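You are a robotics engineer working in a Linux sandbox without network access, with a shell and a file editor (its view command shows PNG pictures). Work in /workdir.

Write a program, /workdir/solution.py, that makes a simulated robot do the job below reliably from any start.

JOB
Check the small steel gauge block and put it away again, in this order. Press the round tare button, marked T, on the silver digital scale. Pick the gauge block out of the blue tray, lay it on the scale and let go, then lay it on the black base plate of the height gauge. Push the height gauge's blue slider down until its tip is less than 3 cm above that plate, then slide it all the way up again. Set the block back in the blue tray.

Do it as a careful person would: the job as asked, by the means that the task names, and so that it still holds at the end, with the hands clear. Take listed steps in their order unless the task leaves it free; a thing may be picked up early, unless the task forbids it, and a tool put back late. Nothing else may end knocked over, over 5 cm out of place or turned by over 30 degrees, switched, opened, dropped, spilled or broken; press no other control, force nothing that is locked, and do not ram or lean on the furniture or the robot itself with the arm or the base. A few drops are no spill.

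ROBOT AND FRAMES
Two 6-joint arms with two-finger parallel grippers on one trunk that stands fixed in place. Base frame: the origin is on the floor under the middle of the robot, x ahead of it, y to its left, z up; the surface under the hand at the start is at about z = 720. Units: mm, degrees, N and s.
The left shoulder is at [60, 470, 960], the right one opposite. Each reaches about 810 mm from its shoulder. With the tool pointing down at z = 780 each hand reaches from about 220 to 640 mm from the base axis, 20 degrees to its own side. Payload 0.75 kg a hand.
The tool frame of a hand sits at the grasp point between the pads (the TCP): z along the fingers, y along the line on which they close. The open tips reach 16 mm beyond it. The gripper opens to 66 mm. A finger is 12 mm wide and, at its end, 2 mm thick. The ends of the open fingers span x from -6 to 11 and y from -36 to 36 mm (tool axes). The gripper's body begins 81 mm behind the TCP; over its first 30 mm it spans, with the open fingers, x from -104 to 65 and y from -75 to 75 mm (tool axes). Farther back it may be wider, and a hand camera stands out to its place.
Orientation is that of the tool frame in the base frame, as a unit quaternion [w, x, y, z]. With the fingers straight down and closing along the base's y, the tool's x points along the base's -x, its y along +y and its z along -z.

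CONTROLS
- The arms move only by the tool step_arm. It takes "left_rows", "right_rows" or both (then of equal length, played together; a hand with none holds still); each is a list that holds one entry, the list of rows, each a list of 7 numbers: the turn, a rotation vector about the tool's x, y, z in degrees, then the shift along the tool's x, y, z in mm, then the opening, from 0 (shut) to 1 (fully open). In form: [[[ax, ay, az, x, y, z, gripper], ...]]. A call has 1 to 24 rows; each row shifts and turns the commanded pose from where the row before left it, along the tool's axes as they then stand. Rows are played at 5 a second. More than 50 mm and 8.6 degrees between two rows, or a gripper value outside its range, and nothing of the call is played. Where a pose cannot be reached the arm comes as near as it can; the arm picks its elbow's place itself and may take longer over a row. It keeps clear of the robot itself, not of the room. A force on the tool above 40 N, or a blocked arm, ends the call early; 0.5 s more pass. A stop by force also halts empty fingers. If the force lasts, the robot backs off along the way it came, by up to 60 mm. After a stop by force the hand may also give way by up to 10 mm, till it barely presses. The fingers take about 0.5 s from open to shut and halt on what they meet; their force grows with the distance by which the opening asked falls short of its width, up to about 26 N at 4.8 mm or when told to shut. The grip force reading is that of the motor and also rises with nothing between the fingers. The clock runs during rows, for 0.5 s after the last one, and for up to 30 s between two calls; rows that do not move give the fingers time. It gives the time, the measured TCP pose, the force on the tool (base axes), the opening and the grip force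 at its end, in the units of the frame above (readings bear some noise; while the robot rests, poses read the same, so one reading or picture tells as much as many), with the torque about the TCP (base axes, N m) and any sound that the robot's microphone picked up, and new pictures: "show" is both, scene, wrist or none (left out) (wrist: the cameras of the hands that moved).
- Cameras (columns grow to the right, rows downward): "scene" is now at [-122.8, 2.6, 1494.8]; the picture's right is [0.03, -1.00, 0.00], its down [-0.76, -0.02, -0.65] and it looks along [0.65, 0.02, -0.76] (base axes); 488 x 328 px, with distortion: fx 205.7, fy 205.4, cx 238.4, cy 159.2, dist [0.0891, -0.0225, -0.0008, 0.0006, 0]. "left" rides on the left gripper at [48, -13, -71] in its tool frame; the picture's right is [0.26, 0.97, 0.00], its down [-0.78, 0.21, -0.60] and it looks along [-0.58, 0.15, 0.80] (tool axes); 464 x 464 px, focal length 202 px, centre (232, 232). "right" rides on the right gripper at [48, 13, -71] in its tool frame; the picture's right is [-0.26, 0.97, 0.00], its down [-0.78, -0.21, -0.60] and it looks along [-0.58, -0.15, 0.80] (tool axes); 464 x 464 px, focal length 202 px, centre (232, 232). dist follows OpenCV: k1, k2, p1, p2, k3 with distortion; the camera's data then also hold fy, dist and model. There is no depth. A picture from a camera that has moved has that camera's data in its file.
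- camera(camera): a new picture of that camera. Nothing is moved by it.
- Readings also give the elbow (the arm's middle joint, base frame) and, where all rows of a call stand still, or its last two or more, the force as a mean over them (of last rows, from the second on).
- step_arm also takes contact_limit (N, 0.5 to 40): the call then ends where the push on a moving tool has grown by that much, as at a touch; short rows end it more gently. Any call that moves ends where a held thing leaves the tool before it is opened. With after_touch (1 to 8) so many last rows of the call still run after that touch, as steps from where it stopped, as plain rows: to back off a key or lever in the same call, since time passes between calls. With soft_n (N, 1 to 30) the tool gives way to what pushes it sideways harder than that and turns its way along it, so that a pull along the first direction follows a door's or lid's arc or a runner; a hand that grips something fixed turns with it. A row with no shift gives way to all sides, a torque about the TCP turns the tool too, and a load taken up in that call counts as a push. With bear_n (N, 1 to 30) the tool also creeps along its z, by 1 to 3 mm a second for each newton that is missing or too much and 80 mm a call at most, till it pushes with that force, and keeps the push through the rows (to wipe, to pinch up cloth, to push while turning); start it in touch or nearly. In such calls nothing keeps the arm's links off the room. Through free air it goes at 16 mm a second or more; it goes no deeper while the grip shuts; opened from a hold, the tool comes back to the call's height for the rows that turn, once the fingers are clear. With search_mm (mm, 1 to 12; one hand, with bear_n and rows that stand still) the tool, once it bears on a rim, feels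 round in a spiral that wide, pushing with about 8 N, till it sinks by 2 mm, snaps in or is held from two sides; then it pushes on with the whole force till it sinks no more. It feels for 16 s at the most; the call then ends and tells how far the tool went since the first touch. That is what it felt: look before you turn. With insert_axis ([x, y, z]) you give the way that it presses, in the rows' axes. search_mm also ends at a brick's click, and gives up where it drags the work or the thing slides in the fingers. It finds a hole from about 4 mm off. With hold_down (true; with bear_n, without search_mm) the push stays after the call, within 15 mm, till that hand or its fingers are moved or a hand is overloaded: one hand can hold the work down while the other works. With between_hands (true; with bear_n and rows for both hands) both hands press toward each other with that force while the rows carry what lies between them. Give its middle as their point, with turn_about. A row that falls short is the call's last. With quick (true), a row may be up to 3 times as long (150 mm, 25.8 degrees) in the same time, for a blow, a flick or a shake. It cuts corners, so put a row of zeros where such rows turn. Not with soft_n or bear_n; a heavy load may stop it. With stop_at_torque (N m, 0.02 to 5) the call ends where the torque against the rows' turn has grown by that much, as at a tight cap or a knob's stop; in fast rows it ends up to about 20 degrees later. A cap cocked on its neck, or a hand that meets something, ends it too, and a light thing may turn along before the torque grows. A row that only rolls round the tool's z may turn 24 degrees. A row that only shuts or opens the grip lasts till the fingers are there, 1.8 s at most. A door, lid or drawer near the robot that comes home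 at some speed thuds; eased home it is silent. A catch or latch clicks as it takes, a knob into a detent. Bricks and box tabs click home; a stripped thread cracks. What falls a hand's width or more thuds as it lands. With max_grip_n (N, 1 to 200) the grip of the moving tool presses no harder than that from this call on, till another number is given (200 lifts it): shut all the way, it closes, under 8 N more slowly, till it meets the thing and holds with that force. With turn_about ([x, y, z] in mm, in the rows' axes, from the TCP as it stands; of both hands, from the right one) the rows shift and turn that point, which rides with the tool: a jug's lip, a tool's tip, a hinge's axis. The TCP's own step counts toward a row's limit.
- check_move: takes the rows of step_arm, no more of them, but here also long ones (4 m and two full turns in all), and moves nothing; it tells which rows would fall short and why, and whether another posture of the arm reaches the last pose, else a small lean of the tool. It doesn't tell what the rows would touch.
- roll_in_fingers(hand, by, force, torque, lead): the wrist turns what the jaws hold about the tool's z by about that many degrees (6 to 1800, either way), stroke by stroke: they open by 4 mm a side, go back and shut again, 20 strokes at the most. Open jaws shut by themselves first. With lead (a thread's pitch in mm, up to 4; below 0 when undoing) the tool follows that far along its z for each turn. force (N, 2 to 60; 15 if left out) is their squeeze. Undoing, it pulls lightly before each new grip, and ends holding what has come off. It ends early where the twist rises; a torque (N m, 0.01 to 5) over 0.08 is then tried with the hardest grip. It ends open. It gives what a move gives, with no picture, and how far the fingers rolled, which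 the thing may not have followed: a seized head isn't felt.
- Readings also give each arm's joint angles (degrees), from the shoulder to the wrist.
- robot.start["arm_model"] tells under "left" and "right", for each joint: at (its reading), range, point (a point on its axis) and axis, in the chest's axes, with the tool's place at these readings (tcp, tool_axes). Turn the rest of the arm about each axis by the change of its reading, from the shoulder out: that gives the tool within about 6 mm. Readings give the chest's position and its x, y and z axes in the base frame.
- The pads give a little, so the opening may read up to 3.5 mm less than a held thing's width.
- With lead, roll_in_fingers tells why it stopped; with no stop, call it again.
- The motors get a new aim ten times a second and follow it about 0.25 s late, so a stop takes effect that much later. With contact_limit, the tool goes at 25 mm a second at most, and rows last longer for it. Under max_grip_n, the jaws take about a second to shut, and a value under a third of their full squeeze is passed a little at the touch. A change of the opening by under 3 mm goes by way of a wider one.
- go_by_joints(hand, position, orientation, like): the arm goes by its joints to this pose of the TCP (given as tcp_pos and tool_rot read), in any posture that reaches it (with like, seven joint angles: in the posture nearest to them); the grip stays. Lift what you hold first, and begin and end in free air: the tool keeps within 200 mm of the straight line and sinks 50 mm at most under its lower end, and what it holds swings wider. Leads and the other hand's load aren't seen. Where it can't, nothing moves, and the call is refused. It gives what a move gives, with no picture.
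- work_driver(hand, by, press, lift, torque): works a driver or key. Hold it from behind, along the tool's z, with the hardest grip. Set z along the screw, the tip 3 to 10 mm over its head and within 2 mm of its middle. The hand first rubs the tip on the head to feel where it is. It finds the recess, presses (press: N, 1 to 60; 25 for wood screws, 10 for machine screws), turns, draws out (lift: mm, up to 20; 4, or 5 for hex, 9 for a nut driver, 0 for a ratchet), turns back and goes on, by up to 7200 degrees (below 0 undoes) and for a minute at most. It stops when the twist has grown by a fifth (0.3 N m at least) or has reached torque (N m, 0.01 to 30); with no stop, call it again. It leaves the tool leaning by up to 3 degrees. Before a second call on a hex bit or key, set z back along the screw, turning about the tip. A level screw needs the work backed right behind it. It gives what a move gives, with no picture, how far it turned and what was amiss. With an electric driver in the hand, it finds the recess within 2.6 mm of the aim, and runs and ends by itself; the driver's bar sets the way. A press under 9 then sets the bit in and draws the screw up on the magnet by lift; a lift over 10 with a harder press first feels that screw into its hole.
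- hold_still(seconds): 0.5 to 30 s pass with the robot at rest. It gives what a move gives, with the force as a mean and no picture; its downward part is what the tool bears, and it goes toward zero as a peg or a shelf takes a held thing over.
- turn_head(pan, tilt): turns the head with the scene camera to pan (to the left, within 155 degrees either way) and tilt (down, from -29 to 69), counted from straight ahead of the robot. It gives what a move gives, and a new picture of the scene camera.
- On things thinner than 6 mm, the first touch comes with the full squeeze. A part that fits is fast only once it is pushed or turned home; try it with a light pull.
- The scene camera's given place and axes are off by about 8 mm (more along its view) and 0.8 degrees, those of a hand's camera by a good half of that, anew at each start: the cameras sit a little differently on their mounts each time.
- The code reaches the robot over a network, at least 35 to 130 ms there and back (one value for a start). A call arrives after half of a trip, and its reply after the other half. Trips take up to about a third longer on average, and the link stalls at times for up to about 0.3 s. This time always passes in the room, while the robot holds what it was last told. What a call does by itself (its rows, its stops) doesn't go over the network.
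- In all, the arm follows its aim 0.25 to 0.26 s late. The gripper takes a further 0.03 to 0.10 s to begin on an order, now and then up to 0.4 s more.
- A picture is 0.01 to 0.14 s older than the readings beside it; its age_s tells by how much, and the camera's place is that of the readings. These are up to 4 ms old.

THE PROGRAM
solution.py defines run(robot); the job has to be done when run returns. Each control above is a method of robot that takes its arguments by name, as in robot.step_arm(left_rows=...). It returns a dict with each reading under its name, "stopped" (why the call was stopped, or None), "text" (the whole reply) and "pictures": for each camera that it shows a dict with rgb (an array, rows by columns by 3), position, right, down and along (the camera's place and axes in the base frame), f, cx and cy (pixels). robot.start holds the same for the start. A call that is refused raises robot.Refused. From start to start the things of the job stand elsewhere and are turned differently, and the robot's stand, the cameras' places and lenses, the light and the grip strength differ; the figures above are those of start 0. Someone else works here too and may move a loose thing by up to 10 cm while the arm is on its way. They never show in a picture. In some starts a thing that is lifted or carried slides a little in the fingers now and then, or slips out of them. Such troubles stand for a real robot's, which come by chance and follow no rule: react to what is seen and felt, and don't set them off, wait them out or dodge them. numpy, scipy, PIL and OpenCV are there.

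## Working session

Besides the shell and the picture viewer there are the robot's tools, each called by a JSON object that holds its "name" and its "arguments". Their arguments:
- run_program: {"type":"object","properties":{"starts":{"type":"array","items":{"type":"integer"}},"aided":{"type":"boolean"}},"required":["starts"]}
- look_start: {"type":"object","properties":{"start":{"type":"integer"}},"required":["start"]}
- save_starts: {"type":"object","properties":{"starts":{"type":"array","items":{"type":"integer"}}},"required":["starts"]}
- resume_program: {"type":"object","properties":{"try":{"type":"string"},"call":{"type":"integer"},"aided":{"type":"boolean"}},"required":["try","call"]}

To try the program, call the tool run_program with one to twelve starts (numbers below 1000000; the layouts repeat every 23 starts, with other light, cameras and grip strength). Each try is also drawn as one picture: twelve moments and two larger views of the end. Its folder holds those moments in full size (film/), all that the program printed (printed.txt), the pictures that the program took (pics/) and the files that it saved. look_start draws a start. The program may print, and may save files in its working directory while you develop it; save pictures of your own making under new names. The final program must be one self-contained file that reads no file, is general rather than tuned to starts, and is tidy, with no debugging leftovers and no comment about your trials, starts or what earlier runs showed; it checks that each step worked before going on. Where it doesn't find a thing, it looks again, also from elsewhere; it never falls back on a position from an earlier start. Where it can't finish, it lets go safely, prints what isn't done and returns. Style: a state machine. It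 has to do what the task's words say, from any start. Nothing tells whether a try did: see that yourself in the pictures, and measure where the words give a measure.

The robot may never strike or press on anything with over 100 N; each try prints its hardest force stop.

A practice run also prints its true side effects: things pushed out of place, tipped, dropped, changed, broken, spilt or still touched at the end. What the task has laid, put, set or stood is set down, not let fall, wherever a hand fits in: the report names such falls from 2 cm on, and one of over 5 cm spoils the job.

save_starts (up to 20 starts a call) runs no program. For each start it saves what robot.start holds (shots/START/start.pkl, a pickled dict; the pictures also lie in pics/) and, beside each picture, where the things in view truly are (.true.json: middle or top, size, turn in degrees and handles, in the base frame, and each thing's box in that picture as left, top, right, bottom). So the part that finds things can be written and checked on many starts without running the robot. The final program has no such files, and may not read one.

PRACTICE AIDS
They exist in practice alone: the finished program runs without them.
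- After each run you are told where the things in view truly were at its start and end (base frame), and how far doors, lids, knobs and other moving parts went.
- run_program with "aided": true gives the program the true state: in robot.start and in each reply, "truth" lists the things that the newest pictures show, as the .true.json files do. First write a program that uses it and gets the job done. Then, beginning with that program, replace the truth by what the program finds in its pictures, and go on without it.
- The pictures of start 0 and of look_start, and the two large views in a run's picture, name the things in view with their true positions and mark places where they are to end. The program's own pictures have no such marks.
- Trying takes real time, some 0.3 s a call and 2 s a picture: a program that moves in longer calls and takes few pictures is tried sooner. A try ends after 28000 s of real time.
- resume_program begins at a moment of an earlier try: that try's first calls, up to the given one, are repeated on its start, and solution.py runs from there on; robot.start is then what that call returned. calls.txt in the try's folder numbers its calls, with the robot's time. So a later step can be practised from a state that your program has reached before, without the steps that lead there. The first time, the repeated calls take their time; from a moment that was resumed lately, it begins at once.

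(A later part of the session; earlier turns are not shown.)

```bash
cd /workdir && sed -n 1100,1480p solution.py
```

```text
    rot = pointing(heading, tilt)
    return Pose(point - rot @ (TIP_CORNERS[1] - 1.5 * EX), rot)


def button_pose(scale, heading, tilt):
    return touch_pose(scale.to_world(BUTTON), heading, tilt)


def drag_pose(block, heading, tilt, share):
    """A fingertip on the block's top, that share of the way from its middle to its near edge."""
    half, back = block.model.half, yawed(heading - block.yaw) @ -EX
    edge = back / np.abs(back / half).max()
    return touch_pose(block.to_world(half * (0, 0, 2) + share * edge), heading, tilt)


def fork_pose(gauge, travel, bearing, tilt, roll):
    """The fingers above and below the slider's tab, when it is that far down."""
    rot = pointing(gauge.yaw + bearing, tilt, roll)
    tab = gauge.to_world(TAB - 2 * EY - travel * EZ)
    return Pose(tab - rot @ (FINGERTIP - 7 * EZ), rot)


def tip_height(travel):
    """How far the gauge's tip is above its plate when the slider is that far down."""
    return TIP[2] - travel - PLATE_TOP


def fork_play(tilt):
    """How far the forked fingers move from the middle before one of them meets the tab."""
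    pitch = math.radians(abs(90 - tilt))
    return (FORK_OPENING / 2 - 10 * math.sin(pitch)) / math.cos(pitch) - TAB_HALF[2]


def lifting_tilt(hand, gauge, travel, bearing, roll, slope):
    """The fork's tilt at that travel for a given slope of the upper arm.

    Far out the shoulder can hold the slider's weight but not raise it, so the wrist does the lifting.
    """
    tilts = np.arange(110, 45, -8)
    slopes = [hand.joints(fork_pose(gauge, travel, bearing, tilt, roll))[1] for tilt in tilts]
    return float(np.interp(slope, np.maximum.accumulate(slopes), tilts))


def wrist_cost(hand, pose):
    twist, _, roll = hand.joints(pose)[3:]
    return (twist / 120) ** 2 + (roll / 120) ** 2


def cheapest(options, what):
    """The option, a tuple that begins with its cost, that costs least."""
    best = min(options, key=lambda option: option[0], default=(math.inf,))
    if best[0] == math.inf:
        raise Trouble(f"no hand can get at {what}")
    return best


def vantage_cost(hand, bench, pose):
    """What it takes to look from a pose; a thing last seen from afar may stand nearer than it seemed."""
    room = bench.room(hand.outline(pose, FULL_OPENING)).min()
    return math.inf if room < 30 else hand.strain([pose], bench.all(), FULL_OPENING) + 6 * ramp(room, 48, 30)


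def vantages(hand, bench, pose, distance):
    """Costs and poses, about that far off a working pose, from which the hand's camera sees it."""
    for back, up in ((1, 0), (0.7, 0.4), (0.4, 0.7), (0, 0.9), (0.6, 0), (0, 0.6)):
        vantage = pose.backed(back * distance).raised(up * distance)
        yield vantage_cost(hand, bench, vantage) + 3 * (1 - back), vantage


def work_cost(hand, bench, way, opening):
    """The strain of a way that begins at a working pose; infinite too if the hand cannot look there first."""
    cost = hand.strain(way, bench.all(), opening)
    in_sight = cost < math.inf and any(option[0] < math.inf for option in vantages(hand, bench, way[0], LOOK))
    return cost if in_sight else math.inf


def plan_press(hands, bench):
    """Hand, heading and tilt for the tare button."""
    def options():
        for hand, tilt, heading in itertools.product(hands, TILTS, span(180, 15)):
            pose = button_pose(bench.things["scale"], heading, tilt)
            cost = hand.strain([pose.raised(-8), pose.raised(45)], bench.all(but="scale"), 0)
            yield cost + (tilt / 25) ** 2 + wrist_cost(hand, pose), hand, heading, tilt

    return cheapest(options(), "the tare button")[1:]


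def tip_room(bench, pose, opening):
    """How near the fingers pass to a wall on their way down to a pose."""
    points = hand_points(round(opening))
    points = pose.to_world(points[points[:, 2] > -30])
    floor = points[:, 2].min()
    points = np.vstack([points + height * EZ for height in range(0, 40, 6)])
    return clearances(points[points[:, 2] > floor + 7], bench.all(), 0).min()


def grip_cost(hand, bench, pose, opening):
    """What it takes to bring the open fingers down to a pose, with no wall at or between them, nor the button."""
    room = tip_room(bench, pose, opening)
    between = pose.to_world(PAD + np.outer(span(opening / 2, 2), EY))
    if room < 6 or clearances(between, bench.all(), 0).min() < 2:
        return math.inf
    tips = pose.to_world(grid((-1, 10), (-opening / 2 - 1, opening / 2 + 1), [16]))
    button = np.linalg.norm(tips - bench.things["scale"].to_world(BUTTON), axis=1).min()
    if button < 14:
        return math.inf
    return work_cost(hand, bench, [pose, pose.raised(45)], opening) + 4 * ramp(room, 10, 6) + 4 * ramp(button, 24, 14)


def hidden_share(hand, bench, block, pose):
    """How much of the block the things hide from the hand's camera at a pose."""
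    points = block.to_world(grid((-1, 0, 1), (-1, 0, 1), [2]) * block.model.half)
    return np.any([thing.hides(points, pose.to_world(hand.mount.eye)) for thing in bench.all()], axis=0).mean()


def grasp_options(hand, bench, block, tilt):
    """Ways to grip the block: cost, quarter turns from its long axis, opening."""
    for quarter in range(4):
        pose = grip_pose(block.place, block.yaw + 90 * quarter, tilt)
        if hand.arm.spare(hand.joints(pose)) > 1 and hidden_share(hand, bench, block, pose.raised(16)) < 0.2:
            for play in (24, 14):
                opening = 2 * block.model.half[1 - quarter % 2] + play
                cost = grip_cost(hand, bench, pose, opening) + wrist_cost(hand, pose)
                yield cost + 0.6 * (quarter % 2) + (24 - play) / 8, quarter, opening


def lay_options(hand, bench, name, tilt, quarter):
    """Ways to lay the block on a thing: cost, place on the thing, heading."""
    thing, (centre, half) = bench.things[name], BEDS[name]
    free_x, free_y = np.subtract(half, 26)
    toward = thing.place - hand.arm.shoulder
    headings = math.degrees(math.atan2(toward[1], toward[0])) + span(60, 20)
    if name == "tray":
        headings = thing.yaw + 90 * quarter + np.array([0, 180, 20, -20, 160, 200, 90, 270])
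    for shift, heading in itertools.product(grid(span(free_x, free_x / 2), span(free_y, free_y / 2), [0]), headings):
        pose = grip_pose(thing.to_world(centre + shift), heading, tilt)
        askew = abs(wrap(heading - 90 * quarter - thing.yaw, 180)) / 20 if name == "tray" else 0
        under_tip = 3 * ramp(norm((centre + shift - TIP)[:2]), 34, 20) if name == "gauge" else 0
        cost = (norm(shift) / 50) ** 2 + askew + under_tip + wrist_cost(hand, pose)
        yield cost, pose, centre + shift, heading


def plan_lay(hand, bench, name, tilt, quarter, opening):
    """The best way to lay the block on a thing: cost, place on the thing, heading."""
    best = (math.inf, None, None)
    for cost, pose, spot, heading in sorted(lay_options(hand, bench, name, tilt, quarter), key=lambda way: way[0]):
        if cost < best[0]:
            cost += grip_cost(hand, bench, pose, opening)
            if cost < best[0]:
                best = cost, spot, heading
    return best


def lay_cost(hand, bench, name, *grip):
    """What it takes to lay the block on a thing; more if that would be out of reach only a little farther off."""
    thing, farther = bench.things[name], copy.copy(bench)
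    away = (thing.place - hand.arm.shoulder)[:2]
    farther.things = {**bench.things, name: thing.moved(*25 * away / norm(away))}
    cost = plan_lay(hand, bench, name, *grip)[0]
    return cost + 2.5 * (cost < math.inf and plan_lay(hand, farther, name, *grip)[0] == math.inf)


class Carries:
    """The ways to carry the block to the named thing; the first of the hands is preferred."""

    def __init__(self, hands, bench, name):
        self.hands, self.bench = hands, bench
        self.lay_cost = functools.cache(lambda hand, *grip: lay_cost(hand, bench, name, *grip))

    def best(self, block):
        """Cost, hand, tilt, quarter turns and opening with which the block can be both picked and laid."""
        options = [(math.inf, None, None, None, None)]
        for (rank, hand), tilt in itertools.product(enumerate(self.hands), TILTS):
            cost, *grip = min(grasp_options(hand, self.bench, block, tilt), default=(math.inf,))
            if cost < math.inf:
                cost += self.lay_cost(hand, tilt, *grip) + (tilt / 35) ** 2 + 6 * rank
                options.append((cost, hand, tilt, *grip))
        return min(options, key=lambda option: option[0])


def free_shifts(bench, distance):
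    """The shifts of that length which the block can make on what it lies on."""
    block = bench.block
    ring = block.to_world(grid(span(1, 0.5), span(1, 1), [0]) * block.model.half + 8 * EZ)
    for angle in bench.things[bench.landmark].yaw + np.arange(0, 360, 22.5):
        shift = distance * yawed(angle) @ EX
        room = [clearances(ring + share * shift, bench.all(), 0).min() for share in np.linspace(0, 1, 9)]
        if min(room) > min(room[0], 2) - 2 and bench.lies_on(bench.support, block.place + shift, BEDS):
            yield shift


def plan_pull(hands, bench, rounds):
    """Hand, touch and shift for a fingertip on the block, from the first list of (cost, shift) that allows one."""
    block = bench.block

    def way_cost(hand, way):
        cost = work_cost(hand, bench, way, 0)
        return cost if cost == math.inf else cost + 12 * ramp(min(tip_room(bench, p, 0) for p in way), 8, -1) ** 2

    def touches():
        styles = [(tilt, 0) for tilt in (3, *TILTS)] + [(TILTS[-1], 0.55)]
        for (rank, hand), (tilt, share), heading in itertools.product(enumerate(hands), styles, span(140, 20)):
            pose = drag_pose(block, heading, tilt, share)
            way = [pose, pose.raised(12), pose.raised(12).backed(45)]
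            cost = way_cost(hand, way) + wrist_cost(hand, pose) + (tilt / 30) ** 2 + 3 * share + 3 * rank
            yield cost + 8 * hidden_share(hand, bench, block, way[-1]), hand, (heading, tilt, share)

    def options(shift_cost, shift):
        for cost, hand, touch in best_touches if shift_cost < math.inf else ():
            way = [drag_pose(block, *touch).shifted(shift * i / 3) for i in (3, 2, 1)]
            yield cost + shift_cost + way_cost(hand, way), hand, touch, shift

    best_touches = sorted(touches(), key=lambda touch: touch[0])[:12]
    for shifts in rounds:
        if found := [option for shift in shifts for option in options(*shift) if option[0] < math.inf]:
            break
    return cheapest(found, "the block")[1:]


def plan_drag(hands, bench, name):
    """The pull that drags the block to where it can be picked up and carried to the named thing."""
    carries = Carries(hands, bench, name)
    return plan_pull(hands, bench, ([(carries.best(bench.block.moved(*shift[:2]))[0], shift)
                                     for shift in free_shifts(bench, distance)] for distance in (32, 55, 85, 125)))


def plan_tip(hands, bench):
    """The pull that tips a standing block onto a broad face, toward the middle of what it stands on."""
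    block, middle = bench.block, bench.things[bench.support].to_world(BEDS[bench.support][0])
    shifts = [side * (block.model.half[2] + 10) * yawed(block.yaw) @ EY for side in (1, -1)]
    return plan_pull(hands, bench, [[(norm(block.place + shift - middle) / 5, shift) for shift in shifts]])


def bed_cost(hand, bench, name):
    """What it takes a hand to lay the block on a thing, with the grip that suits it best."""
    return min(lay_cost(hand, bench, name, tilt, 0, 44) + (tilt / 35) ** 2 for tilt in TILTS[::2])


def rank_hands(hands, bench):
    """The hands, with the one first that best reaches all three places of the block."""
    return sorted(hands, key=lambda hand: sum(min(bed_cost(hand, bench, name), 50) for name in BEDS))


def plan_fork(hands, bench):
    """Hand, and bearing, tilt and roll, for pushing the slider down and lifting it again."""
    gauge = bench.things["gauge"]

    def strain(hand, travel, *style):
        pose = fork_pose(gauge, travel, *style)
        things = bench.all(but="gauge") + [gauge.moved(dtravel=travel - gauge.travel)]
        return hand.strain([pose, pose.backed(70)], things, 50)

    def options():
        for hand, bearing, tilt, roll in itertools.product(hands, range(0, 101, 10), (55, 62, 70, 78), (90, -90)):
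            cost = sum(strain(hand, travel, bearing, tilt, roll) for travel in (SLIDE + 12, -12))
            if cost < math.inf:
                lowest = fork_pose(gauge, SLIDE - 5, bearing, tilt, roll)
                last_tilt = lifting_tilt(hand, gauge, -15, bearing, roll, hand.joints(lowest)[1])
                cost += strain(hand, -15, bearing, last_tilt, roll) + wrist_cost(hand, lowest) / 2
                yield cost + ((tilt - 72) / 15) ** 2 + ((bearing - 50) / 60) ** 2, hand, Fork(bearing, tilt, roll)

    return cheapest(options(), "the slider")[1:]


def plan_glance(hands, bench, place, tried):
    """Hand and pose from which to look for the block about a place, other than from the tried directions."""
    options = [(math.inf, None, None)]
    for (rank, hand), tilt, heading in itertools.product(enumerate(hands), TILTS[::2], span(90, 30)):
        pose = grip_pose(place, heading, tilt)
        cost = vantage_cost(hand, bench, pose.backed(LOOK)) + wrist_cost(hand, pose)
        cost += sum(6 * ramp(norm(pose.backed(200).place - old.backed(200).place), 120, 0) for old in tried)
        cost += 8 * hidden_share(hand, bench, Thing(BLOCK, place[0], place[1], 0, place[2]), pose.backed(LOOK))
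        options.append((cost + (tilt / 25) ** 2 + 3 * rank, hand, pose))
    return min(options, key=lambda option: option[0])[1:]


# ---------------------------------------------------------------- the job

class State(enum.Enum):
    FIND = "find the tray, the scale and the height gauge"
    TARE = "press the tare button"
    PICK = "pick up the block"
    DRAG = "drag the block to where it can be picked up"
    LAY = "lay the block down"
    PUT_BACK = "put the block back where it was picked up"
    CHECK = "check where the block lies"
    TIP = "tip the standing block flat"
    SLIDE_DOWN = "push the slider down"
    SLIDE_UP = "slide the slider up"
    REVIEW = "check that the slider has stayed up"
    CLEAR = "take the hands away"
    DONE = "done"


# The steps of the job, each with the state that begins it and the thing that the block goes to.
STEPS = [("find the things", State.FIND, None),
         ("press the tare button", State.TARE, None),
         ("lay the block on the scale", State.PICK, "scale"),
         ("lay the block on the base plate", State.PICK, "gauge"),
         ("push the slider down", State.SLIDE_DOWN, None),
         ("slide the slider up", State.SLIDE_UP, None),
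         ("set the block back in the tray", State.PICK, "tray"),
         ("check that the slider has stayed up", State.REVIEW, None),
         ("take the hands away", State.CLEAR, None)]
TRIES_A_STEP = 10
HEAD_POSES = [(0, 52), (30, 50), (-30, 50), (0, 40), (55, 55), (-55, 55)]


class Job:
    def __init__(self, robot):
        self.robot = robot
        self.hands = [Hand(robot, side) for side in ("left", "right")]
        self.hand = None
        self.bench = Bench()
        self.step = 0
        self.tries = collections.Counter()
        self.grip = None
        self.picked_at = None
        self.fork = None
        self.first_sight = None
        self.lost_at = None
        self.glances = []

    def run(self):
        actions = {State.FIND: self.find, State.TARE: self.tare, State.PICK: self.pick, State.DRAG: self.drag,
                   State.LAY: self.lay, State.PUT_BACK: self.put_back, State.CHECK: self.check, State.TIP: self.tip,
                   State.SLIDE_DOWN: self.slide_down, State.SLIDE_UP: self.slide_up, State.REVIEW: self.review,
                   State.CLEAR: self.clear}
        state = State.FIND
        while state is not State.DONE:
            self.tries[self.step, state] += 1
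            if self.tries[self.step, state] > TRIES_A_STEP:
                self.give_up()
                return
            try:
                state = actions[state]()
            except (Trouble, self.robot.Refused) as trouble:
                print(f"Could not {state.value}: {trouble}.")
                state = self.recover()
        print("The job is done.")

    def next_step(self):
        self.step += 1
        return STEPS[self.step][1] if self.step < len(STEPS) else State.DONE

    @property
    def target(self):
        return STEPS[self.step][2]

    # ------------------------------------------------------------ moving and looking

    def park(self, hand):
        hand.travel(Pose((330, hand.arm.shoulder[1], 1120), pointing(0, 0)), self.bench.all())

    def use(self, hand):
        """Make this the working hand, with the other one out of the way."""
        if self.hand not in (None, hand):
            self.park(self.hand)
            self.bench.recall(hand.sight)
        self.hand = hand

    def turn_head(self, pan, tilt):
        return head_view(self.robot.turn_head(pan=pan, tilt=tilt)["pictures"]["scene"])

    def look_over(self, names):
        """Find things with the head camera, turning the head until each has been seen well."""
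        best = dict.fromkeys(names, 0.0)
        for pan, tilt in HEAD_POSES:
            view = self.turn_head(pan, tilt)
            self.first_sight = self.first_sight or view
            for name in [name for name in names if best[name] < SURE]:
                thing = self.bench.overview(view, name)
                if thing and thing.score > max(best[name], 0.3):
                    self.bench.update(name, thing)
                    best[name] = thing.score
            if min(best.values()) >= SURE:
                return
        if missing := [name for name in names if not best[name]]:
            raise Trouble(f"the {' and the '.join(missing)} did not show")

    def find_anew(self, name):
```

```bash
cd /workdir && sed -n 1480,1880p solution.py
```

```text
    def find_anew(self, name):
        """Doubt where a thing was taken to be, and search the whole bench for it."""
        self.bench.mistakes[name].append(self.bench.things[name].place)
        if self.hand:
            self.park(self.hand)
        self.look_over([name])

    def look_at(self, name, pose):
        """Take the working hand to where it sees a working pose, and find the thing if the pose is at it."""
        for distance in (LOOK, LOOK + 70):
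            _, vantage = cheapest(vantages(self.hand, self.bench, pose, distance), "a place to look from")
            self.hand.travel(vantage, self.bench.all())
            if not self.hand.laden and self.hand.opening < FULL_OPENING:
                self.hand.set_opening(FULL_OPENING)
            view = self.hand.view()
            found = self.bench.survey(view, name)
            if found or self.bench.things[name].distance(pose.place) > 35:
                self.hand.level = view.level
                self.hand.sight.update(found)
                return view
        self.find_anew(name)
        raise Trouble(f"the {name} was not where it had been")

    def track(self, name):
        """Find a thing again from close by; tells whether it shows there."""
        view = self.hand.view()
        found = self.bench.track(view, self.bench.things[name], 16)
        if found is None or found.score < SURE:
            return False
        self.bench.update(name, found)
        self.hand.level = view.level
        return True

    def aim_at(self, name, plan):
        """Look from near the pose that plan gives, until that pose holds still; returns the last plan."""
        for _ in range(3):
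            try:
                hand, pose, choice = plan()
            except Trouble:
                self.find_anew(name)
                raise
            self.use(hand)
            before = self.bench.things[name]
            self.look_at(name, pose)
            after = self.bench.things[name]
            if norm(after.place - before.place) < 40 and abs(wrap(after.yaw - before.yaw)) < 12:
                break
        return choice

    # ------------------------------------------------------------ the states

    def find(self):
        for hand in self.hands:
            hand.mount.measure(self.robot.start["pictures"][hand.side], self.robot.start[f"{hand.side}_grip_width"])
            self.park(hand)
            hand.measure_mount()
        self.look_over(MODELS)
        self.hands = rank_hands(self.hands, self.bench)
        return self.next_step()

    def tare(self):
        def plan():
            hand, *style = plan_press(self.hands, self.bench)
            return hand, button_pose(self.bench.things["scale"], *style), style

        def button():
            return button_pose(self.bench.things["scale"], *style)

        style = self.aim_at("scale", plan)
        hand = self.hand
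        hand.opening = 0
        for height in (45, 16):
            hand.settle(button().raised(height), 2.5)
            if not self.track("scale"):
                raise Trouble("the scale was not where it had been")
        hand.settle(button().raised(10), 1.5)
        hand.sink(button(), 8, 8, click=True)
        pressed = hand.clicked
        if pressed:
            hand.move([hand.pose.raised(-3.5)])
        hand.settle(hand.pose.raised(60), 10, 15)
        if not pressed:
            raise Trouble("the button did not click")
        return self.next_step()

    def leads(self):
        """Place, reach and least proof of each look for the block: where it was, what has changed, the things."""
        tops = [self.bench.things[name].to_world(TOPS[name][0]) for name in TOPS]
        last = tops[0] if self.lost_at is None else self.lost_at
        yield last, 180, LIKELY
        self.park(self.hand)
        for place in changed_places(self.first_sight, self.turn_head(*HEAD_POSES[0]), last):
            yield place, 80, FAINT
        for place in [last] + sorted(tops, key=lambda top: norm(top - last)):
            yield place, 180, FAINT

    def glance(self, place):
        """A view of a place from a new side, or None if no hand gets near it."""
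        hand, pose = plan_glance(self.hands, self.bench, place, self.glances)
        if hand is None:
            return None
        self.glances.append(pose)
        self.use(hand)
        return self.look_at(self.bench.nearest(place), pose)

    def seek_block(self):
        """Follow the leads until the block shows plainly, or in two looks."""
        bench = self.bench
        for place, reach, least in self.leads():
            view = self.glance(place)
            if view and bench.spot_block(view, place, reach, least):
                if bench.block.score > PLAIN:
                    return
                view = self.glance(bench.block.place)
                if view and bench.spot_block(view, bench.block.place, 30, LIKELY):
                    return
                bench.forget_block()
        raise Trouble("the block did not show")

    def lose_block(self, why):
        self.lost_at = self.bench.block.place
        self.bench.forget_block()
        return Trouble(why)

    def see_block(self, view, distance):
        """Find the block in the working hand's view; tells whether it lies within that distance of before."""
        before = self.bench.block
        if not self.bench.find_block(view):
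            raise self.lose_block("the block was not where it had been")
        self.hand.level, after = view.level, self.bench.block
        return (after.model is before.model and norm(after.place - before.place) < distance
                and abs(wrap(after.yaw - before.yaw, 180)) < 15)

    def close_in(self, pose, heights):
        """Come down over a pose that goes with the block, and look at the block from each of these heights."""
        for height in heights:
            self.hand.settle(pose().raised(height), 2.5)
            if not self.see_block(self.hand.view(), 16):
                raise Trouble("the block has moved")

    def pick(self):
        bench = self.bench

        def grasp():
            return grip_pose(bench.block.place, heading + wrap(bench.block.yaw - heading, 90), tilt)

        if bench.block is None:
            self.seek_block()
        elif self.grip and self.tries[self.step, State.PICK] == 1:
            self.use(self.grip.hand)
        _, hand, tilt, quarter, opening = Carries(self.hands, bench, self.target).best(bench.block)
        if hand is None:
            return State.DRAG
        heading = bench.block.yaw + 90 * quarter
        self.use(hand)
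        if not self.see_block(self.look_at(bench.landmark, grasp()), 20):
            return State.PICK
        hand.opening = opening
        self.close_in(grasp, (48, 16))
        trail = hand.sink(grasp(), -1, 4)
        if trail is not None:
            if hand.pose.place[2] > grasp().place[2] + 4:
                raise Trouble("something holds the fingers up")
            hand.ease(trail)
        hand.set_opening(0)
        thickness = 2 * bench.block.model.half[1 - quarter % 2]
        if not -4.5 < hand.width - thickness < 0.7:
            hand.set_opening(opening)
            raise self.lose_block("the fingers did not get a proper hold")
        self.grip = Grip(hand, bench.block.model, tilt, quarter, opening, hand.pose.place[2] - grasp().place[2])
        self.picked_at = hand.pose, hand.level
        hand.laden, bench.block, self.glances = True, None, []
        hand.settle(hand.pose.raised(max(BENCH + 85 - hand.pose.place[2], 35)), 10, 10, step=15)
        return State.LAY

    def pull(self, hand, style, shift):
        """Put a fingertip on the block, if that is still where it was, and draw it along."""
        bench = self.bench

        def touch():
            return drag_pose(bench.block, *style)

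        self.use(hand)
        if not self.see_block(self.look_at(bench.landmark, touch()), 20):
            return
        self.close_in(lambda: touch().backed(45), [12])
        hand.set_opening(0)
        for distance in (20, 0):
            hand.settle(touch().backed(distance).raised(12), 2, 4)
        touched = hand.sink(touch(), 7, 5) is not None and hand.pose.place[2] < touch().place[2] + PAN_TOP
        if touched:
            start, height = hand.pose, hand.pose.place[2] - touch().place[2]
            # Met high, the block leans on something, and is only drawn down off it.
            way = shift * (1 + 5 / norm(shift)) if height < 6 else shift * 22 / norm(shift) - height * EZ
            hand.move(start.line_to(start.shifted(way), 4))
            bench.block = bench.block.moved(*(hand.pose.place - start.place)[:2])
        hand.settle(hand.pose.raised(12), 8)
        hand.settle(hand.pose.backed(45), 8, 12)
        if not touched:
            raise Trouble("the fingertip did not come down on the block")
        self.see_block(self.look_at(bench.landmark, touch()), 20)

    def drag(self):
        if all(bed_cost(hand, self.bench, self.target) == math.inf for hand in self.hands):
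            self.find_anew(self.target)
            raise Trouble(f"no hand can get at the {self.target}")
        try:
            way = plan_drag(self.hands, self.bench, self.target)
        except Trouble as trouble:
            raise self.lose_block(trouble) from None
        self.pull(*way)
        return State.PICK

    def tip(self):
        self.pull(*plan_tip(self.hands, self.bench))
        return State.CHECK

    def set_down(self, goal):
        """Lower the block from over a pose until it rests on something; only then let go, and rise."""
        hand = self.hand
        hand.settle(goal.raised(14), 3)
        trail = hand.sink(goal, 14, 4)
        if trail is None:
            raise Trouble("the block met nothing to lie on")
        hand.ease(trail)
        hand.laden, self.lost_at = False, goal.to_world(PAD)
        hand.set_opening(self.grip.opening)
        hand.settle(hand.pose.raised(50), 8, 12)

    def lay(self):
        bench, hand, grip, name = self.bench, self.hand, self.grip, self.target

        def best_way():
            return plan_lay(hand, bench, name, grip.tilt, grip.quarter, grip.opening)

        def plan():
            _, spot, heading = cheapest([best_way()], f"the {name}")
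            return hand, grip_pose(bench.things[name].to_world(spot), heading, grip.tilt), (spot, heading)

        def goal():
            return grip_pose(bench.things[name].to_world(spot), heading, grip.tilt).raised(grip.height)

        if best_way()[0] == math.inf:
            return State.PUT_BACK
        spot, heading = self.aim_at(name, plan)
        hand.settle(goal().raised(52), 4)
        if not self.track(name):
            before = goal()
            self.look_at(name, before)
            if norm(goal().place - before.place) > 15:
                raise Trouble(f"the {name} has moved")
            hand.settle(goal().raised(52), 4)
        self.set_down(goal())
        x, y, z = bench.things[name].to_world(spot)
        bench.block, bench.support = Thing(grip.model, x, y, heading - 90 * grip.quarter, z), name
        return State.CHECK

    def put_back(self):
        pose, self.hand.level = self.picked_at
        self.hand.travel(pose.raised(45), self.bench.all())
        self.hand.settle(pose.raised(45), 3)
        self.set_down(pose)
        return State.PICK

    def check(self):
        bench = self.bench
        self.see_block(self.look_at(bench.landmark, self.hand.pose.raised(-45)), 20)
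        if not bench.lies_on(self.target, bench.block.place, BEDS):
            raise Trouble("the block lies beside its place")
        if bench.block.model is not BLOCK and self.tries[self.step, State.TIP] < 3:
            return State.TIP
        return self.next_step()

    def fork_at(self, travel):
        return fork_pose(self.bench.things["gauge"], travel, *self.fork)

    def read_slider(self):
        view = self.hand.view()
        travel = self.bench.measure_slider(view)
        if travel is None:
            raise Trouble("the slider did not show")
        self.hand.level = view.level
        return travel

    def view_slider(self):
        """Look at the slider from before its tab; returns the fork that suits it, and how far it is down."""
        def plan():
            gauge = self.bench.things["gauge"]
            hand, fork = plan_fork(self.hands, self.bench)
            return hand, fork_pose(gauge, gauge.travel, *fork), fork

        return self.aim_at("gauge", plan), self.read_slider()

    def fork_slider(self):
        """Put the fingers above and below the slider's tab; returns how far it is down."""
        fork, travel = self.view_slider()
        self.hand.opening = 50
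        for distance in (60, 36):
            self.hand.settle(fork_pose(self.bench.things["gauge"], travel, *fork).backed(distance), 2.5, 4)
            travel = self.read_slider()
        self.fork = fork
        for distance in (12, 0):
            self.hand.settle(self.fork_at(travel).backed(distance), 2.5, 5, step=8)
        return travel

    def stroke(self, path):
        """Move the forked fingers, and reckon how far that takes the slider."""
        gauge, play = self.bench.things["gauge"], fork_play(self.fork.tilt)
        try:
            self.hand.move(path)
        finally:
            middle = self.fork_at(0).place[2] - self.hand.pose.place[2]
            gauge.travel = float(np.clip(np.clip(gauge.travel, middle - play, middle + play), 0, STROKE))

    def leave_slider(self):
        self.hand.set_opening(FULL_OPENING)
        middle, self.fork = self.fork_at(self.bench.things["gauge"].travel), None
        for distance in (7, 15, 24, 36, 60):
            self.hand.move(self.hand.pose.line_to(middle.backed(distance), 8))

    def slide_down(self):
        travel = self.fork_slider()
        if tip_height(travel) > LOW_ENOUGH:
            self.hand.set_opening(FORK_OPENING)
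            end = SLIDE + fork_play(self.fork.tilt)
            for stage in [*stages(travel, end, 20), end]:
                self.stroke(self.hand.pose.line_to(self.fork_at(stage), 7))
            self.hand.set_opening(FULL_OPENING)
            travel = self.read_slider()
        if tip_height(travel) > LOW_ENOUGH:
            raise Trouble(f"the tip is still {tip_height(travel):.0f} mm above the plate")
        return self.next_step()

    def slide_up(self):
        start = self.bench.things["gauge"].travel if self.fork else self.fork_slider()
        hand, gauge = self.hand, self.bench.things["gauge"]
        start -= fork_play(self.fork.tilt) - 3
        hand.set_opening(FORK_OPENING)
        for _ in range(3):
            if hand.pose.place[2] < self.fork_at(start).place[2] - 9:
                self.stroke(hand.pose.line_to(self.fork_at(start), 8))
        top = -fork_play(90) - 3
        for travel in [*stages(start, top + 8, 18), top + 3, top, top]:
            tilt = lifting_tilt(hand, gauge, travel, self.fork.bearing, self.fork.roll, hand.joints(hand.pose)[1])
            self.fork = self.fork._replace(tilt=tilt)
            self.stroke(hand.pose.line_to(self.fork_at(travel), 6))
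            if gauge.travel < 3 and hand.finger_force > 4.5:
                break
        for _ in range(3):
            if hand.finger_force > 3.5:
                hand.move([hand.pose.raised(-6)])
        self.leave_slider()
        travel = self.read_slider()
        if travel > 2:
            raise Trouble(f"the slider is still {travel:.0f} mm down")
        return self.next_step()

    def review(self):
        _, travel = self.view_slider()
        return State.SLIDE_UP if travel > 1.5 else self.next_step()

    def clear(self):
        self.park(self.hand)
        return self.next_step()

    # ------------------------------------------------------------ troubles

    def recover(self):
        """Back the working hand away from what it was at; returns the state to go on in."""
        hand = self.hand
        if hand is not None:
            hand.mishaps.append(hand.pose)
            if hand.laden and hand.width < 5:
                hand.laden, self.lost_at = False, hand.pose.to_world(PAD) * (1, 1, 0) + BENCH * EZ
            with contextlib.suppress(Trouble, self.robot.Refused):
                if self.fork:
                    self.leave_slider()
                elif hand.pose.place[2] < BENCH + 100:
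                    hand.settle(hand.pose.raised(BENCH + 100 - hand.pose.place[2]), 10, 12)
            self.fork = None
        return State.LAY if hand is not None and hand.laden else STEPS[self.step][1]

    def give_up(self):
        """Put back what is held, take the hands away and say what is left undone."""
        for _ in range(3 if self.hand else 0):
            self.recover()
            with contextlib.suppress(Trouble, self.robot.Refused):
                if self.hand.laden:
                    self.put_back()
                self.park(self.hand)
                break
        print("Not done: " + "; ".join(step[0] for step in STEPS[self.step:]) + ".")


def run(robot):
    Job(robot).run()
```

{"name": "run_program", "arguments": {"starts": [322,323,324,325,326,327,328,329,330,331,332,333]}}

```text
start 322: the program ran to its end; ended at 235 s after 165 calls; force stops 0; side effects: none; picture: runs/047_start322/film.png
truly, at the start (base frame, mm): digital scale tare button middle [432.0, -85.0, 739.0], slid to -0.0 (shut 0.0, open 2.0); gauge block middle [398.0, 150.0, 728.0], turned -90.0 degrees; digital scale pan top [536.0, -30.0, 738.0], turned -90.0 degrees; height gauge plate top [566.0, 250.0, 760.0], turned -90.0 degrees; gauge slider middle [653.0, 247.0, 908.0], slid to 1.5 (shut 0.0, open 90.0); parts tray top [398.0, 150.0, 724.0], turned 0.0 degrees; digital scale middle [518.0, -30.0, 729.0], turned -90.0 degrees; parts tray middle [398.0, 150.0, 737.0], turned 0.0 degrees
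truly, at the end (base frame, mm): gauge block middle [375.0, 151.0, 728.0], turned -91.0 degrees; digital scale pan top [536.0, -30.0, 738.0], turned -90.0 degrees; height gauge plate top [566.0, 250.0, 760.0], turned -90.0 degrees; gauge slider middle [653.0, 247.0, 909.0], slid to 0.1 (shut 0.0, open 90.0); parts tray top [398.0, 150.0, 724.0], turned 0.0 degrees; wiping cloth middle [555.0, 530.0, 730.0], turned -87.0 degrees
truly, parts that move: digital scale tare button slides from 0 (shut) to 2 (open) mm: -0 at the start, -0 to 2 on the way, -0 at the end; gauge slider slides from 0 (shut) to 90 (open) mm: 1.5 at the start, -0 to 77.7 on the way, 0.1 at the end
The job is done.

start 323: the program ran to its end; ended at 228 s after 157 calls; force stops 0; side effects: none; picture: runs/047_start323/film.png
truly, at the start (base frame, mm): digital scale tare button middle [334.0, -150.0, 739.0], slid to -0.0 (shut 0.0, open 2.0); gauge block middle [300.0, 85.0, 728.0], turned -90.0 degrees; digital scale pan top [438.0, -95.0, 738.0], turned -90.0 degrees; height gauge plate top [468.0, 185.0, 760.0], turned -90.0 degrees; gauge slider middle [555.0, 182.0, 908.0], slid to 1.5 (shut 0.0, open 90.0); parts tray top [300.0, 85.0, 724.0], turned 0.0 degrees; digital scale middle [420.0, -95.0, 729.0], turned -90.0 degrees; parts tray middle [300.0, 85.0, 737.0], turned 0.0 degrees; height gauge middle [495.0, 185.0, 858.0], turned -90.0 degrees
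truly, at the end (base frame, mm): digital scale tare button middle [334.0, -150.0, 739.0], slid to -0.0 (shut 0.0, open 2.0); gauge block middle [301.0, 87.0, 728.0], turned -90.0 degrees; digital scale pan top [438.0, -95.0, 738.0], turned -90.0 degrees; height gauge plate top [468.0, 185.0, 760.0], turned -90.0 degrees; gauge slider middle [555.0, 182.0, 909.0], slid to 0.1 (shut 0.0, open 90.0); parts tray top [300.0, 85.0, 724.0], turned 0.0 degrees; wiping cloth middle [505.0, 580.0, 730.0], turned -87.0 degrees
truly, parts that move: digital scale tare button slides from 0 (shut) to 2 (open) mm: -0 at the start, -0 to 2 on the way, -0 at the end; gauge slider slides from 0 (shut) to 90 (open) mm: 1.5 at the start, -0 to 72 on the way, 0.1 at the end
The job is done.

start 324: the program ran to its end; ended at 229 s after 161 calls; force stops 0; side effects: none; picture: runs/047_start324/film.png
truly, at the start (base frame, mm): digital scale tare button middle [450.0, -35.0, 739.0], slid to -0.0 (shut 0.0, open 2.0); gauge block middle [416.0, 200.0, 728.0], turned -90.0 degrees; digital scale pan top [554.0, 20.0, 738.0], turned -90.0 degrees; height gauge plate top [584.0, 300.0, 760.0], turned -90.0 degrees; gauge slider middle [671.0, 297.0, 908.0], slid to 1.5 (shut 0.0, open 90.0); parts tray top [416.0, 200.0, 724.0], turned 0.0 degrees; parts tray middle [416.0, 200.0, 737.0], turned 0.0 degrees; digital scale middle [536.0, 20.0, 729.0], turned -90.0 degrees
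truly, at the end (base frame, mm): digital scale tare button middle [450.0, -35.0, 739.0], slid to -0.0 (shut 0.0, open 2.0); gauge block middle [413.0, 201.0, 728.0], turned -90.0 degrees; digital scale pan top [554.0, 20.0, 738.0], turned -90.0 degrees; height gauge plate top [584.0, 300.0, 760.0], turned -90.0 degrees; gauge slider middle [671.0, 297.0, 909.0], slid to 0.7 (shut 0.0, open 90.0); parts tray top [416.0, 200.0, 724.0], turned 0.0 degrees
truly, parts that move: digital scale tare button slides from 0 (shut) to 2 (open) mm: -0 at the start, -0 to 2 on the way, -0 at the end; gauge slider slides from 0 (shut) to 90 (open) mm: 1.5 at the start, -0 to 73.7 on the way, 0.7 at the end
The job is done.

start 325: the program ran to its end; ended at 259 s after 178 calls; force stops 1, the hardest at 40 N; side effects: none; picture: runs/047_start325/film.png
truly, at the start (base frame, mm): digital scale tare button middle [384.0, -40.0, 739.0], slid to -0.0 (shut 0.0, open 2.0); gauge block middle [350.0, 195.0, 728.0], turned -90.0 degrees; digital scale pan top [488.0, 15.0, 738.0], turned -90.0 degrees; height gauge plate top [518.0, 295.0, 760.0], turned -90.0 degrees; gauge slider middle [605.0, 292.0, 908.0], slid to 1.5 (shut 0.0, open 90.0); parts tray top [350.0, 195.0, 724.0], turned 0.0 degrees; digital scale middle [470.0, 15.0, 729.0], turned -90.0 degrees; height gauge middle [545.0, 295.0, 858.0], turned -90.0 degrees; parts tray middle [350.0, 195.0, 737.0], turned 0.0 degrees
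truly, at the end (base frame, mm): digital scale tare button middle [378.0, -40.0, 739.0], slid to -0.0 (shut 0.0, open 2.0); gauge block middle [342.0, 197.0, 728.0], turned -91.0 degrees; digital scale pan top [484.0, 12.0, 738.0], turned -91.0 degrees; height gauge plate top [518.0, 295.0, 760.0], turned -90.0 degrees; gauge slider middle [605.0, 292.0, 909.0], slid to 0.1 (shut 0.0, open 90.0); parts tray top [350.0, 195.0, 724.0], turned 0.0 degrees
truly, parts that move: digital scale tare button slides from 0 (shut) to 2 (open) mm: -0 at the start, -0 to 2 on the way, -0 at the end; gauge slider slides from 0 (shut) to 90 (open) mm: 1.5 at the start, -0 to 76.4 on the way, 0.1 at the end
Could not press the tare button: the right arm was stopped: stopped in row 2 (right hand): the force on the tool passed its limit at 40 N (the readings are from after the stop); the commanded pose is now the measured one.
The job is done.

start 326: the program ran to its end; ended at 232 s after 162 calls; force stops 0; side effects: none; picture: runs/047_start326/film.png
truly, at the start (base frame, mm): gauge block middle [330.0, 200.0, 728.0], turned -90.0 degrees; digital scale pan top [468.0, 20.0, 738.0], turned -90.0 degrees; height gauge plate top [498.0, 300.0, 760.0], turned -90.0 degrees; gauge slider middle [585.0, 297.0, 908.0], slid to 1.5 (shut 0.0, open 90.0); parts tray top [330.0, 200.0, 724.0], turned 0.0 degrees; height gauge middle [525.0, 300.0, 858.0], turned -90.0 degrees; parts tray middle [330.0, 200.0, 737.0], turned 0.0 degrees
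truly, at the end (base frame, mm): gauge block middle [328.0, 200.0, 728.0], turned -91.0 degrees; digital scale pan top [468.0, 20.0, 738.0], turned -90.0 degrees; height gauge plate top [498.0, 300.0, 760.0], turned -90.0 degrees; gauge slider middle [585.0, 297.0, 909.0], slid to 0.1 (shut 0.0, open 90.0); parts tray top [330.0, 200.0, 724.0], turned 0.0 degrees; height gauge middle [525.0, 300.0, 858.0], turned -90.0 degrees
truly, parts that move: gauge slider slides from 0 (shut) to 90 (open) mm: 1.5 at the start, -0 to 75.8 on the way, 0.1 at the end; digital scale tare button slides from 0 (shut) to 2 (open) mm: -0 at the start, -0 to 2 on the way, -0 at the end
The job is done.

start 327: the program ran to its end; ended at 257 s after 182 calls; force stops 0; side effects: none; picture: runs/047_start327/film.png
truly, at the start (base frame, mm): digital scale tare button middle [322.0, -371.0, 739.0], slid to -0.0 (shut 0.0, open 2.0); gauge block middle [464.0, -181.0, 728.0], turned -135.0 degrees; digital scale pan top [434.0, -406.0, 738.0], turned -135.0 degrees; height gauge plate top [653.0, -229.0, 760.0], turned -135.0 degrees; gauge slider middle [713.0, -293.0, 908.0], slid to 1.5 (shut 0.0, open 90.0); parts tray top [464.0, -181.0, 724.0], turned -45.0 degrees; milled part middle [735.0, 571.0, 946.0], turned -135.0 degrees; milled part middle [819.0, 486.0, 976.0], turned -135.0 degrees
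truly, at the end (base frame, mm): digital scale tare button middle [322.0, -371.0, 739.0], slid to -0.0 (shut 0.0, open 2.0); gauge block middle [468.0, -185.0, 728.0], turned -136.0 degrees; digital scale pan top [434.0, -406.0, 738.0], turned -135.0 degrees; height gauge plate top [653.0, -229.0, 760.0], turned -135.0 degrees; gauge slider middle [713.0, -293.0, 909.0], slid to 0.1 (shut 0.0, open 90.0); parts tray top [464.0, -181.0, 724.0], turned -45.0 degrees; digital scale middle [421.0, -393.0, 729.0], turned -135.0 degrees; aluminium blank middle [474.0, -595.0, 732.0], turned -132.0 degrees
truly, parts that move: digital scale tare button slides from 0 (shut) to 2 (open) mm: -0 at the start, -0 to 2 on the way, -0 at the end; gauge slider slides from 0 (shut) to 90 (open) mm: 1.5 at the start, -0 to 73.1 on the way, 0.1 at the end
Could not pick up the block: the block slipped out of the fingers.
The job is done.

start 328: the program ran to its end; ended at 236 s after 169 calls; force stops 0; side effects: none; picture: runs/047_start328/film.png
truly, at the start (base frame, mm): digital scale tare button middle [434.0, 86.0, 739.0], slid to -0.0 (shut 0.0, open 2.0); gauge block middle [400.0, 321.0, 728.0], turned -90.0 degrees; digital scale pan top [538.0, 141.0, 738.0], turned -90.0 degrees; height gauge plate top [568.0, 421.0, 760.0], turned -90.0 degrees; gauge slider middle [655.0, 418.0, 908.0], slid to 1.5 (shut 0.0, open 90.0); parts tray top [400.0, 321.0, 724.0], turned 0.0 degrees
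truly, at the end (base frame, mm): gauge block middle [422.0, 319.0, 728.0], turned -72.0 degrees; digital scale pan top [538.0, 141.0, 738.0], turned -90.0 degrees; height gauge plate top [568.0, 421.0, 760.0], turned -90.0 degrees; gauge slider middle [655.0, 418.0, 909.0], slid to 0.1 (shut 0.0, open 90.0); parts tray top [400.0, 321.0, 724.0], turned 0.0 degrees; parts tray middle [400.0, 321.0, 737.0], turned 0.0 degrees; height gauge middle [595.0, 421.0, 858.0], turned -90.0 degrees
truly, parts that move: digital scale tare button slides from 0 (shut) to 2 (open) mm: -0 at the start, -0 to 2 on the way, -0 at the end; gauge slider slides from 0 (shut) to 90 (open) mm: 1.5 at the start, -0 to 81.5 on the way, 0.1 at the end
The job is done.

start 329: the program ran to its end; ended at 257 s after 175 calls; force stops 0; side effects: none; picture: runs/047_start329/film.png
truly, at the start (base frame, mm): digital scale tare button middle [334.0, -187.0, 739.0], slid to -0.0 (shut 0.0, open 2.0); gauge block middle [300.0, 48.0, 728.0], turned -90.0 degrees; digital scale pan top [438.0, -132.0, 738.0], turned -90.0 degrees; height gauge plate top [468.0, 148.0, 760.0], turned -90.0 degrees; gauge slider middle [555.0, 145.0, 908.0], slid to 1.5 (shut 0.0, open 90.0); parts tray top [300.0, 48.0, 724.0], turned 0.0 degrees; parts tray middle [300.0, 48.0, 737.0], turned 0.0 degrees; digital scale middle [420.0, -132.0, 729.0], turned -90.0 degrees; height gauge middle [495.0, 148.0, 858.0], turned -90.0 degrees
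truly, at the end (base frame, mm): digital scale tare button middle [334.0, -187.0, 739.0], slid to -0.0 (shut 0.0, open 2.0); gauge block middle [289.0, 49.0, 728.0], turned -93.0 degrees; digital scale pan top [438.0, -132.0, 738.0], turned -90.0 degrees; height gauge plate top [468.0, 148.0, 760.0], turned -90.0 degrees; gauge slider middle [555.0, 145.0, 909.0], slid to 0.1 (shut 0.0, open 90.0); parts tray top [289.0, 44.0, 724.0], turned 0.0 degrees; wiping cloth middle [505.0, 480.0, 730.0], turned -87.0 degrees
truly, parts that move: digital scale tare button slides from 0 (shut) to 2 (open) mm: -0 at the start, -0 to 2 on the way, -0 at the end; gauge slider slides from 0 (shut) to 90 (open) mm: 1.5 at the start, -0 to 75.4 on the way, 0.1 at the end
The job is done.

start 330: the program ran to its end; ended at 226 s after 159 calls; force stops 0; side effects: none; picture: runs/047_start330/film.png
truly, at the start (base frame, mm): digital scale tare button middle [384.0, -156.0, 739.0], slid to -0.0 (shut 0.0, open 2.0); gauge block middle [350.0, 79.0, 728.0], turned -90.0 degrees; digital scale pan top [488.0, -101.0, 738.0], turned -90.0 degrees; height gauge plate top [518.0, 179.0, 760.0], turned -90.0 degrees; gauge slider middle [605.0, 176.0, 908.0], slid to 1.5 (shut 0.0, open 90.0); parts tray top [350.0, 79.0, 724.0], turned 0.0 degrees; parts tray middle [350.0, 79.0, 737.0], turned 0.0 degrees; digital scale middle [470.0, -101.0, 729.0], turned -90.0 degrees; height gauge middle [545.0, 179.0, 858.0], turned -90.0 degrees
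truly, at the end (base frame, mm): digital scale tare button middle [384.0, -156.0, 739.0], slid to -0.0 (shut 0.0, open 2.0); gauge block middle [349.0, 91.0, 728.0], turned -90.0 degrees; digital scale pan top [488.0, -101.0, 738.0], turned -90.0 degrees; height gauge plate top [518.0, 179.0, 760.0], turned -90.0 degrees; gauge slider middle [605.0, 176.0, 908.0], slid to 1.1 (shut 0.0, open 90.0); parts tray top [349.0, 91.0, 724.0], turned 0.0 degrees; wiping cloth middle [555.0, 530.0, 730.0], turned -87.0 degrees
truly, parts that move: digital scale tare button slides from 0 (shut) to 2 (open) mm: -0 at the start, -0 to 2 on the way, -0 at the end; gauge slider slides from 0 (shut) to 90 (open) mm: 1.5 at the start, -0 to 78.7 on the way, 1.1 at the end
The job is done.

start 331: the program ran to its end; ended at 265 s after 183 calls; force stops 0; side effects: none; picture: runs/047_start331/film.png
truly, at the start (base frame, mm): digital scale tare button middle [384.0, -149.0, 739.0], slid to -0.0 (shut 0.0, open 2.0); gauge block middle [350.0, 86.0, 728.0], turned -90.0 degrees; digital scale pan top [488.0, -94.0, 738.0], turned -90.0 degrees; height gauge plate top [518.0, 186.0, 760.0], turned -90.0 degrees; gauge slider middle [605.0, 183.0, 908.0], slid to 1.5 (shut 0.0, open 90.0); parts tray top [350.0, 86.0, 724.0], turned 0.0 degrees; parts tray middle [350.0, 86.0, 737.0], turned 0.0 degrees; digital scale middle [470.0, -94.0, 729.0], turned -90.0 degrees; height gauge middle [545.0, 186.0, 858.0], turned -90.0 degrees
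truly, at the end (base frame, mm): digital scale tare button middle [384.0, -149.0, 739.0], slid to -0.0 (shut 0.0, open 2.0); gauge block middle [346.0, 87.0, 728.0], turned -89.0 degrees; digital scale pan top [488.0, -94.0, 738.0], turned -90.0 degrees; height gauge plate top [518.0, 186.0, 760.0], turned -90.0 degrees; gauge slider middle [605.0, 183.0, 909.0], slid to 0.1 (shut 0.0, open 90.0); parts tray top [350.0, 88.0, 724.0], turned 0.0 degrees
truly, parts that move: digital scale tare button slides from 0 (shut) to 2 (open) mm: -0 at the start, -0 to 2 on the way, -0 at the end; gauge slider slides from 0 (shut) to 90 (open) mm: 1.5 at the start, -0 to 74.3 on the way, 0.1 at the end
Could not pick up the block: the block slipped out of the fingers.
The job is done.

start 332: the program ran to its end; ended at 235 s after 158 calls; force stops 0; side effects: none; picture: runs/047_start332/film.png
truly, at the start (base frame, mm): digital scale tare button middle [443.0, 170.0, 739.0], slid to -0.0 (shut 0.0, open 2.0); gauge block middle [253.0, 313.0, 728.0], turned -45.0 degrees; digital scale pan top [478.0, 283.0, 738.0], turned -45.0 degrees; height gauge plate top [301.0, 502.0, 760.0], turned -45.0 degrees; gauge slider middle [365.0, 561.0, 908.0], slid to 1.5 (shut 0.0, open 90.0); parts tray top [253.0, 313.0, 724.0], turned 45.0 degrees; height gauge middle [320.0, 521.0, 858.0], turned -45.0 degrees
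truly, at the end (base frame, mm): gauge block middle [257.0, 310.0, 728.0], turned -45.0 degrees; digital scale pan top [478.0, 283.0, 738.0], turned -45.0 degrees; height gauge plate top [301.0, 502.0, 760.0], turned -45.0 degrees; gauge slider middle [365.0, 562.0, 909.0], slid to 0.0 (shut 0.0, open 90.0); parts tray top [253.0, 312.0, 724.0], turned 45.0 degrees; height gauge middle [320.0, 521.0, 858.0], turned -45.0 degrees; parts tray middle [253.0, 312.0, 737.0], turned 45.0 degrees; chip brush middle [525.0, 500.0, 728.0], turned -39.0 degrees; digital scale middle [465.0, 270.0, 729.0], turned -45.0 degrees
truly, parts that move: digital scale tare button slides from 0 (shut) to 2 (open) mm: -0 at the start, -0 to 2 on the way, -0 at the end; gauge slider slides from 0 (shut) to 90 (open) mm: 1.5 at the start, -0 to 71.8 on the way, 0 at the end
The job is done.

start 333: the program ran to its end; ended at 232 s after 158 calls; force stops 0; side effects: none; picture: runs/047_start333/film.png
truly, at the start (base frame, mm): digital scale tare button middle [434.0, -33.0, 739.0], slid to -0.0 (shut 0.0, open 2.0); gauge block middle [400.0, 202.0, 728.0], turned -90.0 degrees; digital scale pan top [538.0, 22.0, 738.0], turned -90.0 degrees; height gauge plate top [568.0, 302.0, 760.0], turned -90.0 degrees; gauge slider middle [655.0, 299.0, 908.0], slid to 1.5 (shut 0.0, open 90.0); parts tray top [400.0, 202.0, 724.0], turned 0.0 degrees; digital scale middle [520.0, 22.0, 729.0], turned -90.0 degrees; parts tray middle [400.0, 202.0, 737.0], turned 0.0 degrees
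truly, at the end (base frame, mm): gauge block middle [391.0, 199.0, 728.0], turned -91.0 degrees; digital scale pan top [538.0, 22.0, 738.0], turned -90.0 degrees; height gauge plate top [568.0, 302.0, 760.0], turned -90.0 degrees; gauge slider middle [655.0, 299.0, 909.0], slid to 0.1 (shut 0.0, open 90.0); parts tray top [400.0, 202.0, 724.0], turned 0.0 degrees; milled part middle [356.0, 873.0, 1007.0], turned -90.0 degrees; milled part middle [236.0, 873.0, 976.0], turned -90.0 degrees
truly, parts that move: digital scale tare button slides from 0 (shut) to 2 (open) mm: -0 at the start, -0 to 2 on the way, -0 at the end; gauge slider slides from 0 (shut) to 90 (open) mm: 1.5 at the start, -0 to 76.4 on the way, 0.1 at the end
The job is done.
```

```bash
cd /workdir && cp -r src /tmp/src_047 && cp solution.py /tmp/solution_047.py && ls runs/047_start325 runs/047_start325/pics | head -80 && cut -c1-260 runs/047_start325/calls.txt | head -60
```

```text
runs/047_start325:
calls.txt
film
film.png
pics
printed.txt
solution.py

runs/047_start325/pics:
000_left.json
000_left.png
000_right.json
000_right.png
000_scene.json
000_scene.png
002_left.json
002_left.png
005_right.json
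005_right.png
006_scene.json
006_scene.png
009_right.json
009_right.png
013_right.json
013_right.png
017_right.json
017_right.png
028_right.json
028_right.png
032_right.json
032_right.png
035_right.json
035_right.png
049_left.json
049_left.png
052_left.json
052_left.png
055_left.json
055_left.png
059_left.json
059_left.png
071_left.json
071_left.png
074_left.json
074_left.png
090_left.json
090_left.png
093_left.json
093_left.png
096_left.json
096_left.png
099_left.json
099_left.png
109_left.json
109_left.png
113_left.json
113_left.png
128_left.json
128_left.png
131_left.json
131_left.png
132_left.json
132_left.png
135_left.json
135_left.png
138_left.json
138_left.png
150_left.json
150_left.png
170_left.json
170_left.png
173_left.json
173_left.png
176_left.json
176_left.png
178_left.json
178_left.png
188_left.json
188_left.png
191_left.json
1 1.8 s step_arm
2 2.6 s step_arm
3 5.9 s step_arm
4 6.7 s step_arm
5 8.1 s turn_head
6 17.6 s step_arm
7 18.4 s step_arm
8 20.4 s step_arm
9 21.4 s step_arm
10 22.5 s step_arm
11 23.3 s step_arm
12 24.7 s step_arm
13 25.7 s step_arm
14 26.6 s step_arm
15 27.8 s step_arm
16 28.8 s step_arm
17 29.8 s step_arm
18 30.9 s step_arm
19 32.4 s step_arm
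20 33.4 s step_arm
21 35.0 s step_arm
22 36.8 s step_arm
23 37.6 s step_arm
24 39.6 s step_arm
25 40.6 s step_arm
26 41.4 s step_arm
27 42.8 s step_arm
28 43.9 s step_arm
29 44.7 s step_arm
30 45.9 s step_arm
31 46.9 s step_arm
32 48.0 s step_arm
33 49.0 s step_arm
34 50.0 s step_arm
35 51.5 s step_arm
36 52.7 s step_arm
37 56.2 s step_arm
38 57.3 s step_arm
39 60.1 s step_arm
40 61.0 s step_arm
41 66.6 s step_arm
42 67.5 s step_arm
43 69.5 s step_arm
44 70.5 s step_arm
45 71.4 s step_arm
46 72.8 s step_arm
47 73.8 s step_arm
48 74.6 s step_arm
49 75.8 s step_arm
50 76.8 s step_arm
51 77.8 s step_arm
52 78.9 s step_arm
53 80.9 s step_arm
54 82.8 s step_arm
55 84.0 s step_arm
56 86.8 s step_arm
57 87.8 s step_arm
58 88.7 s step_arm
59 90.5 s step_arm
60 91.4 s step_arm
```

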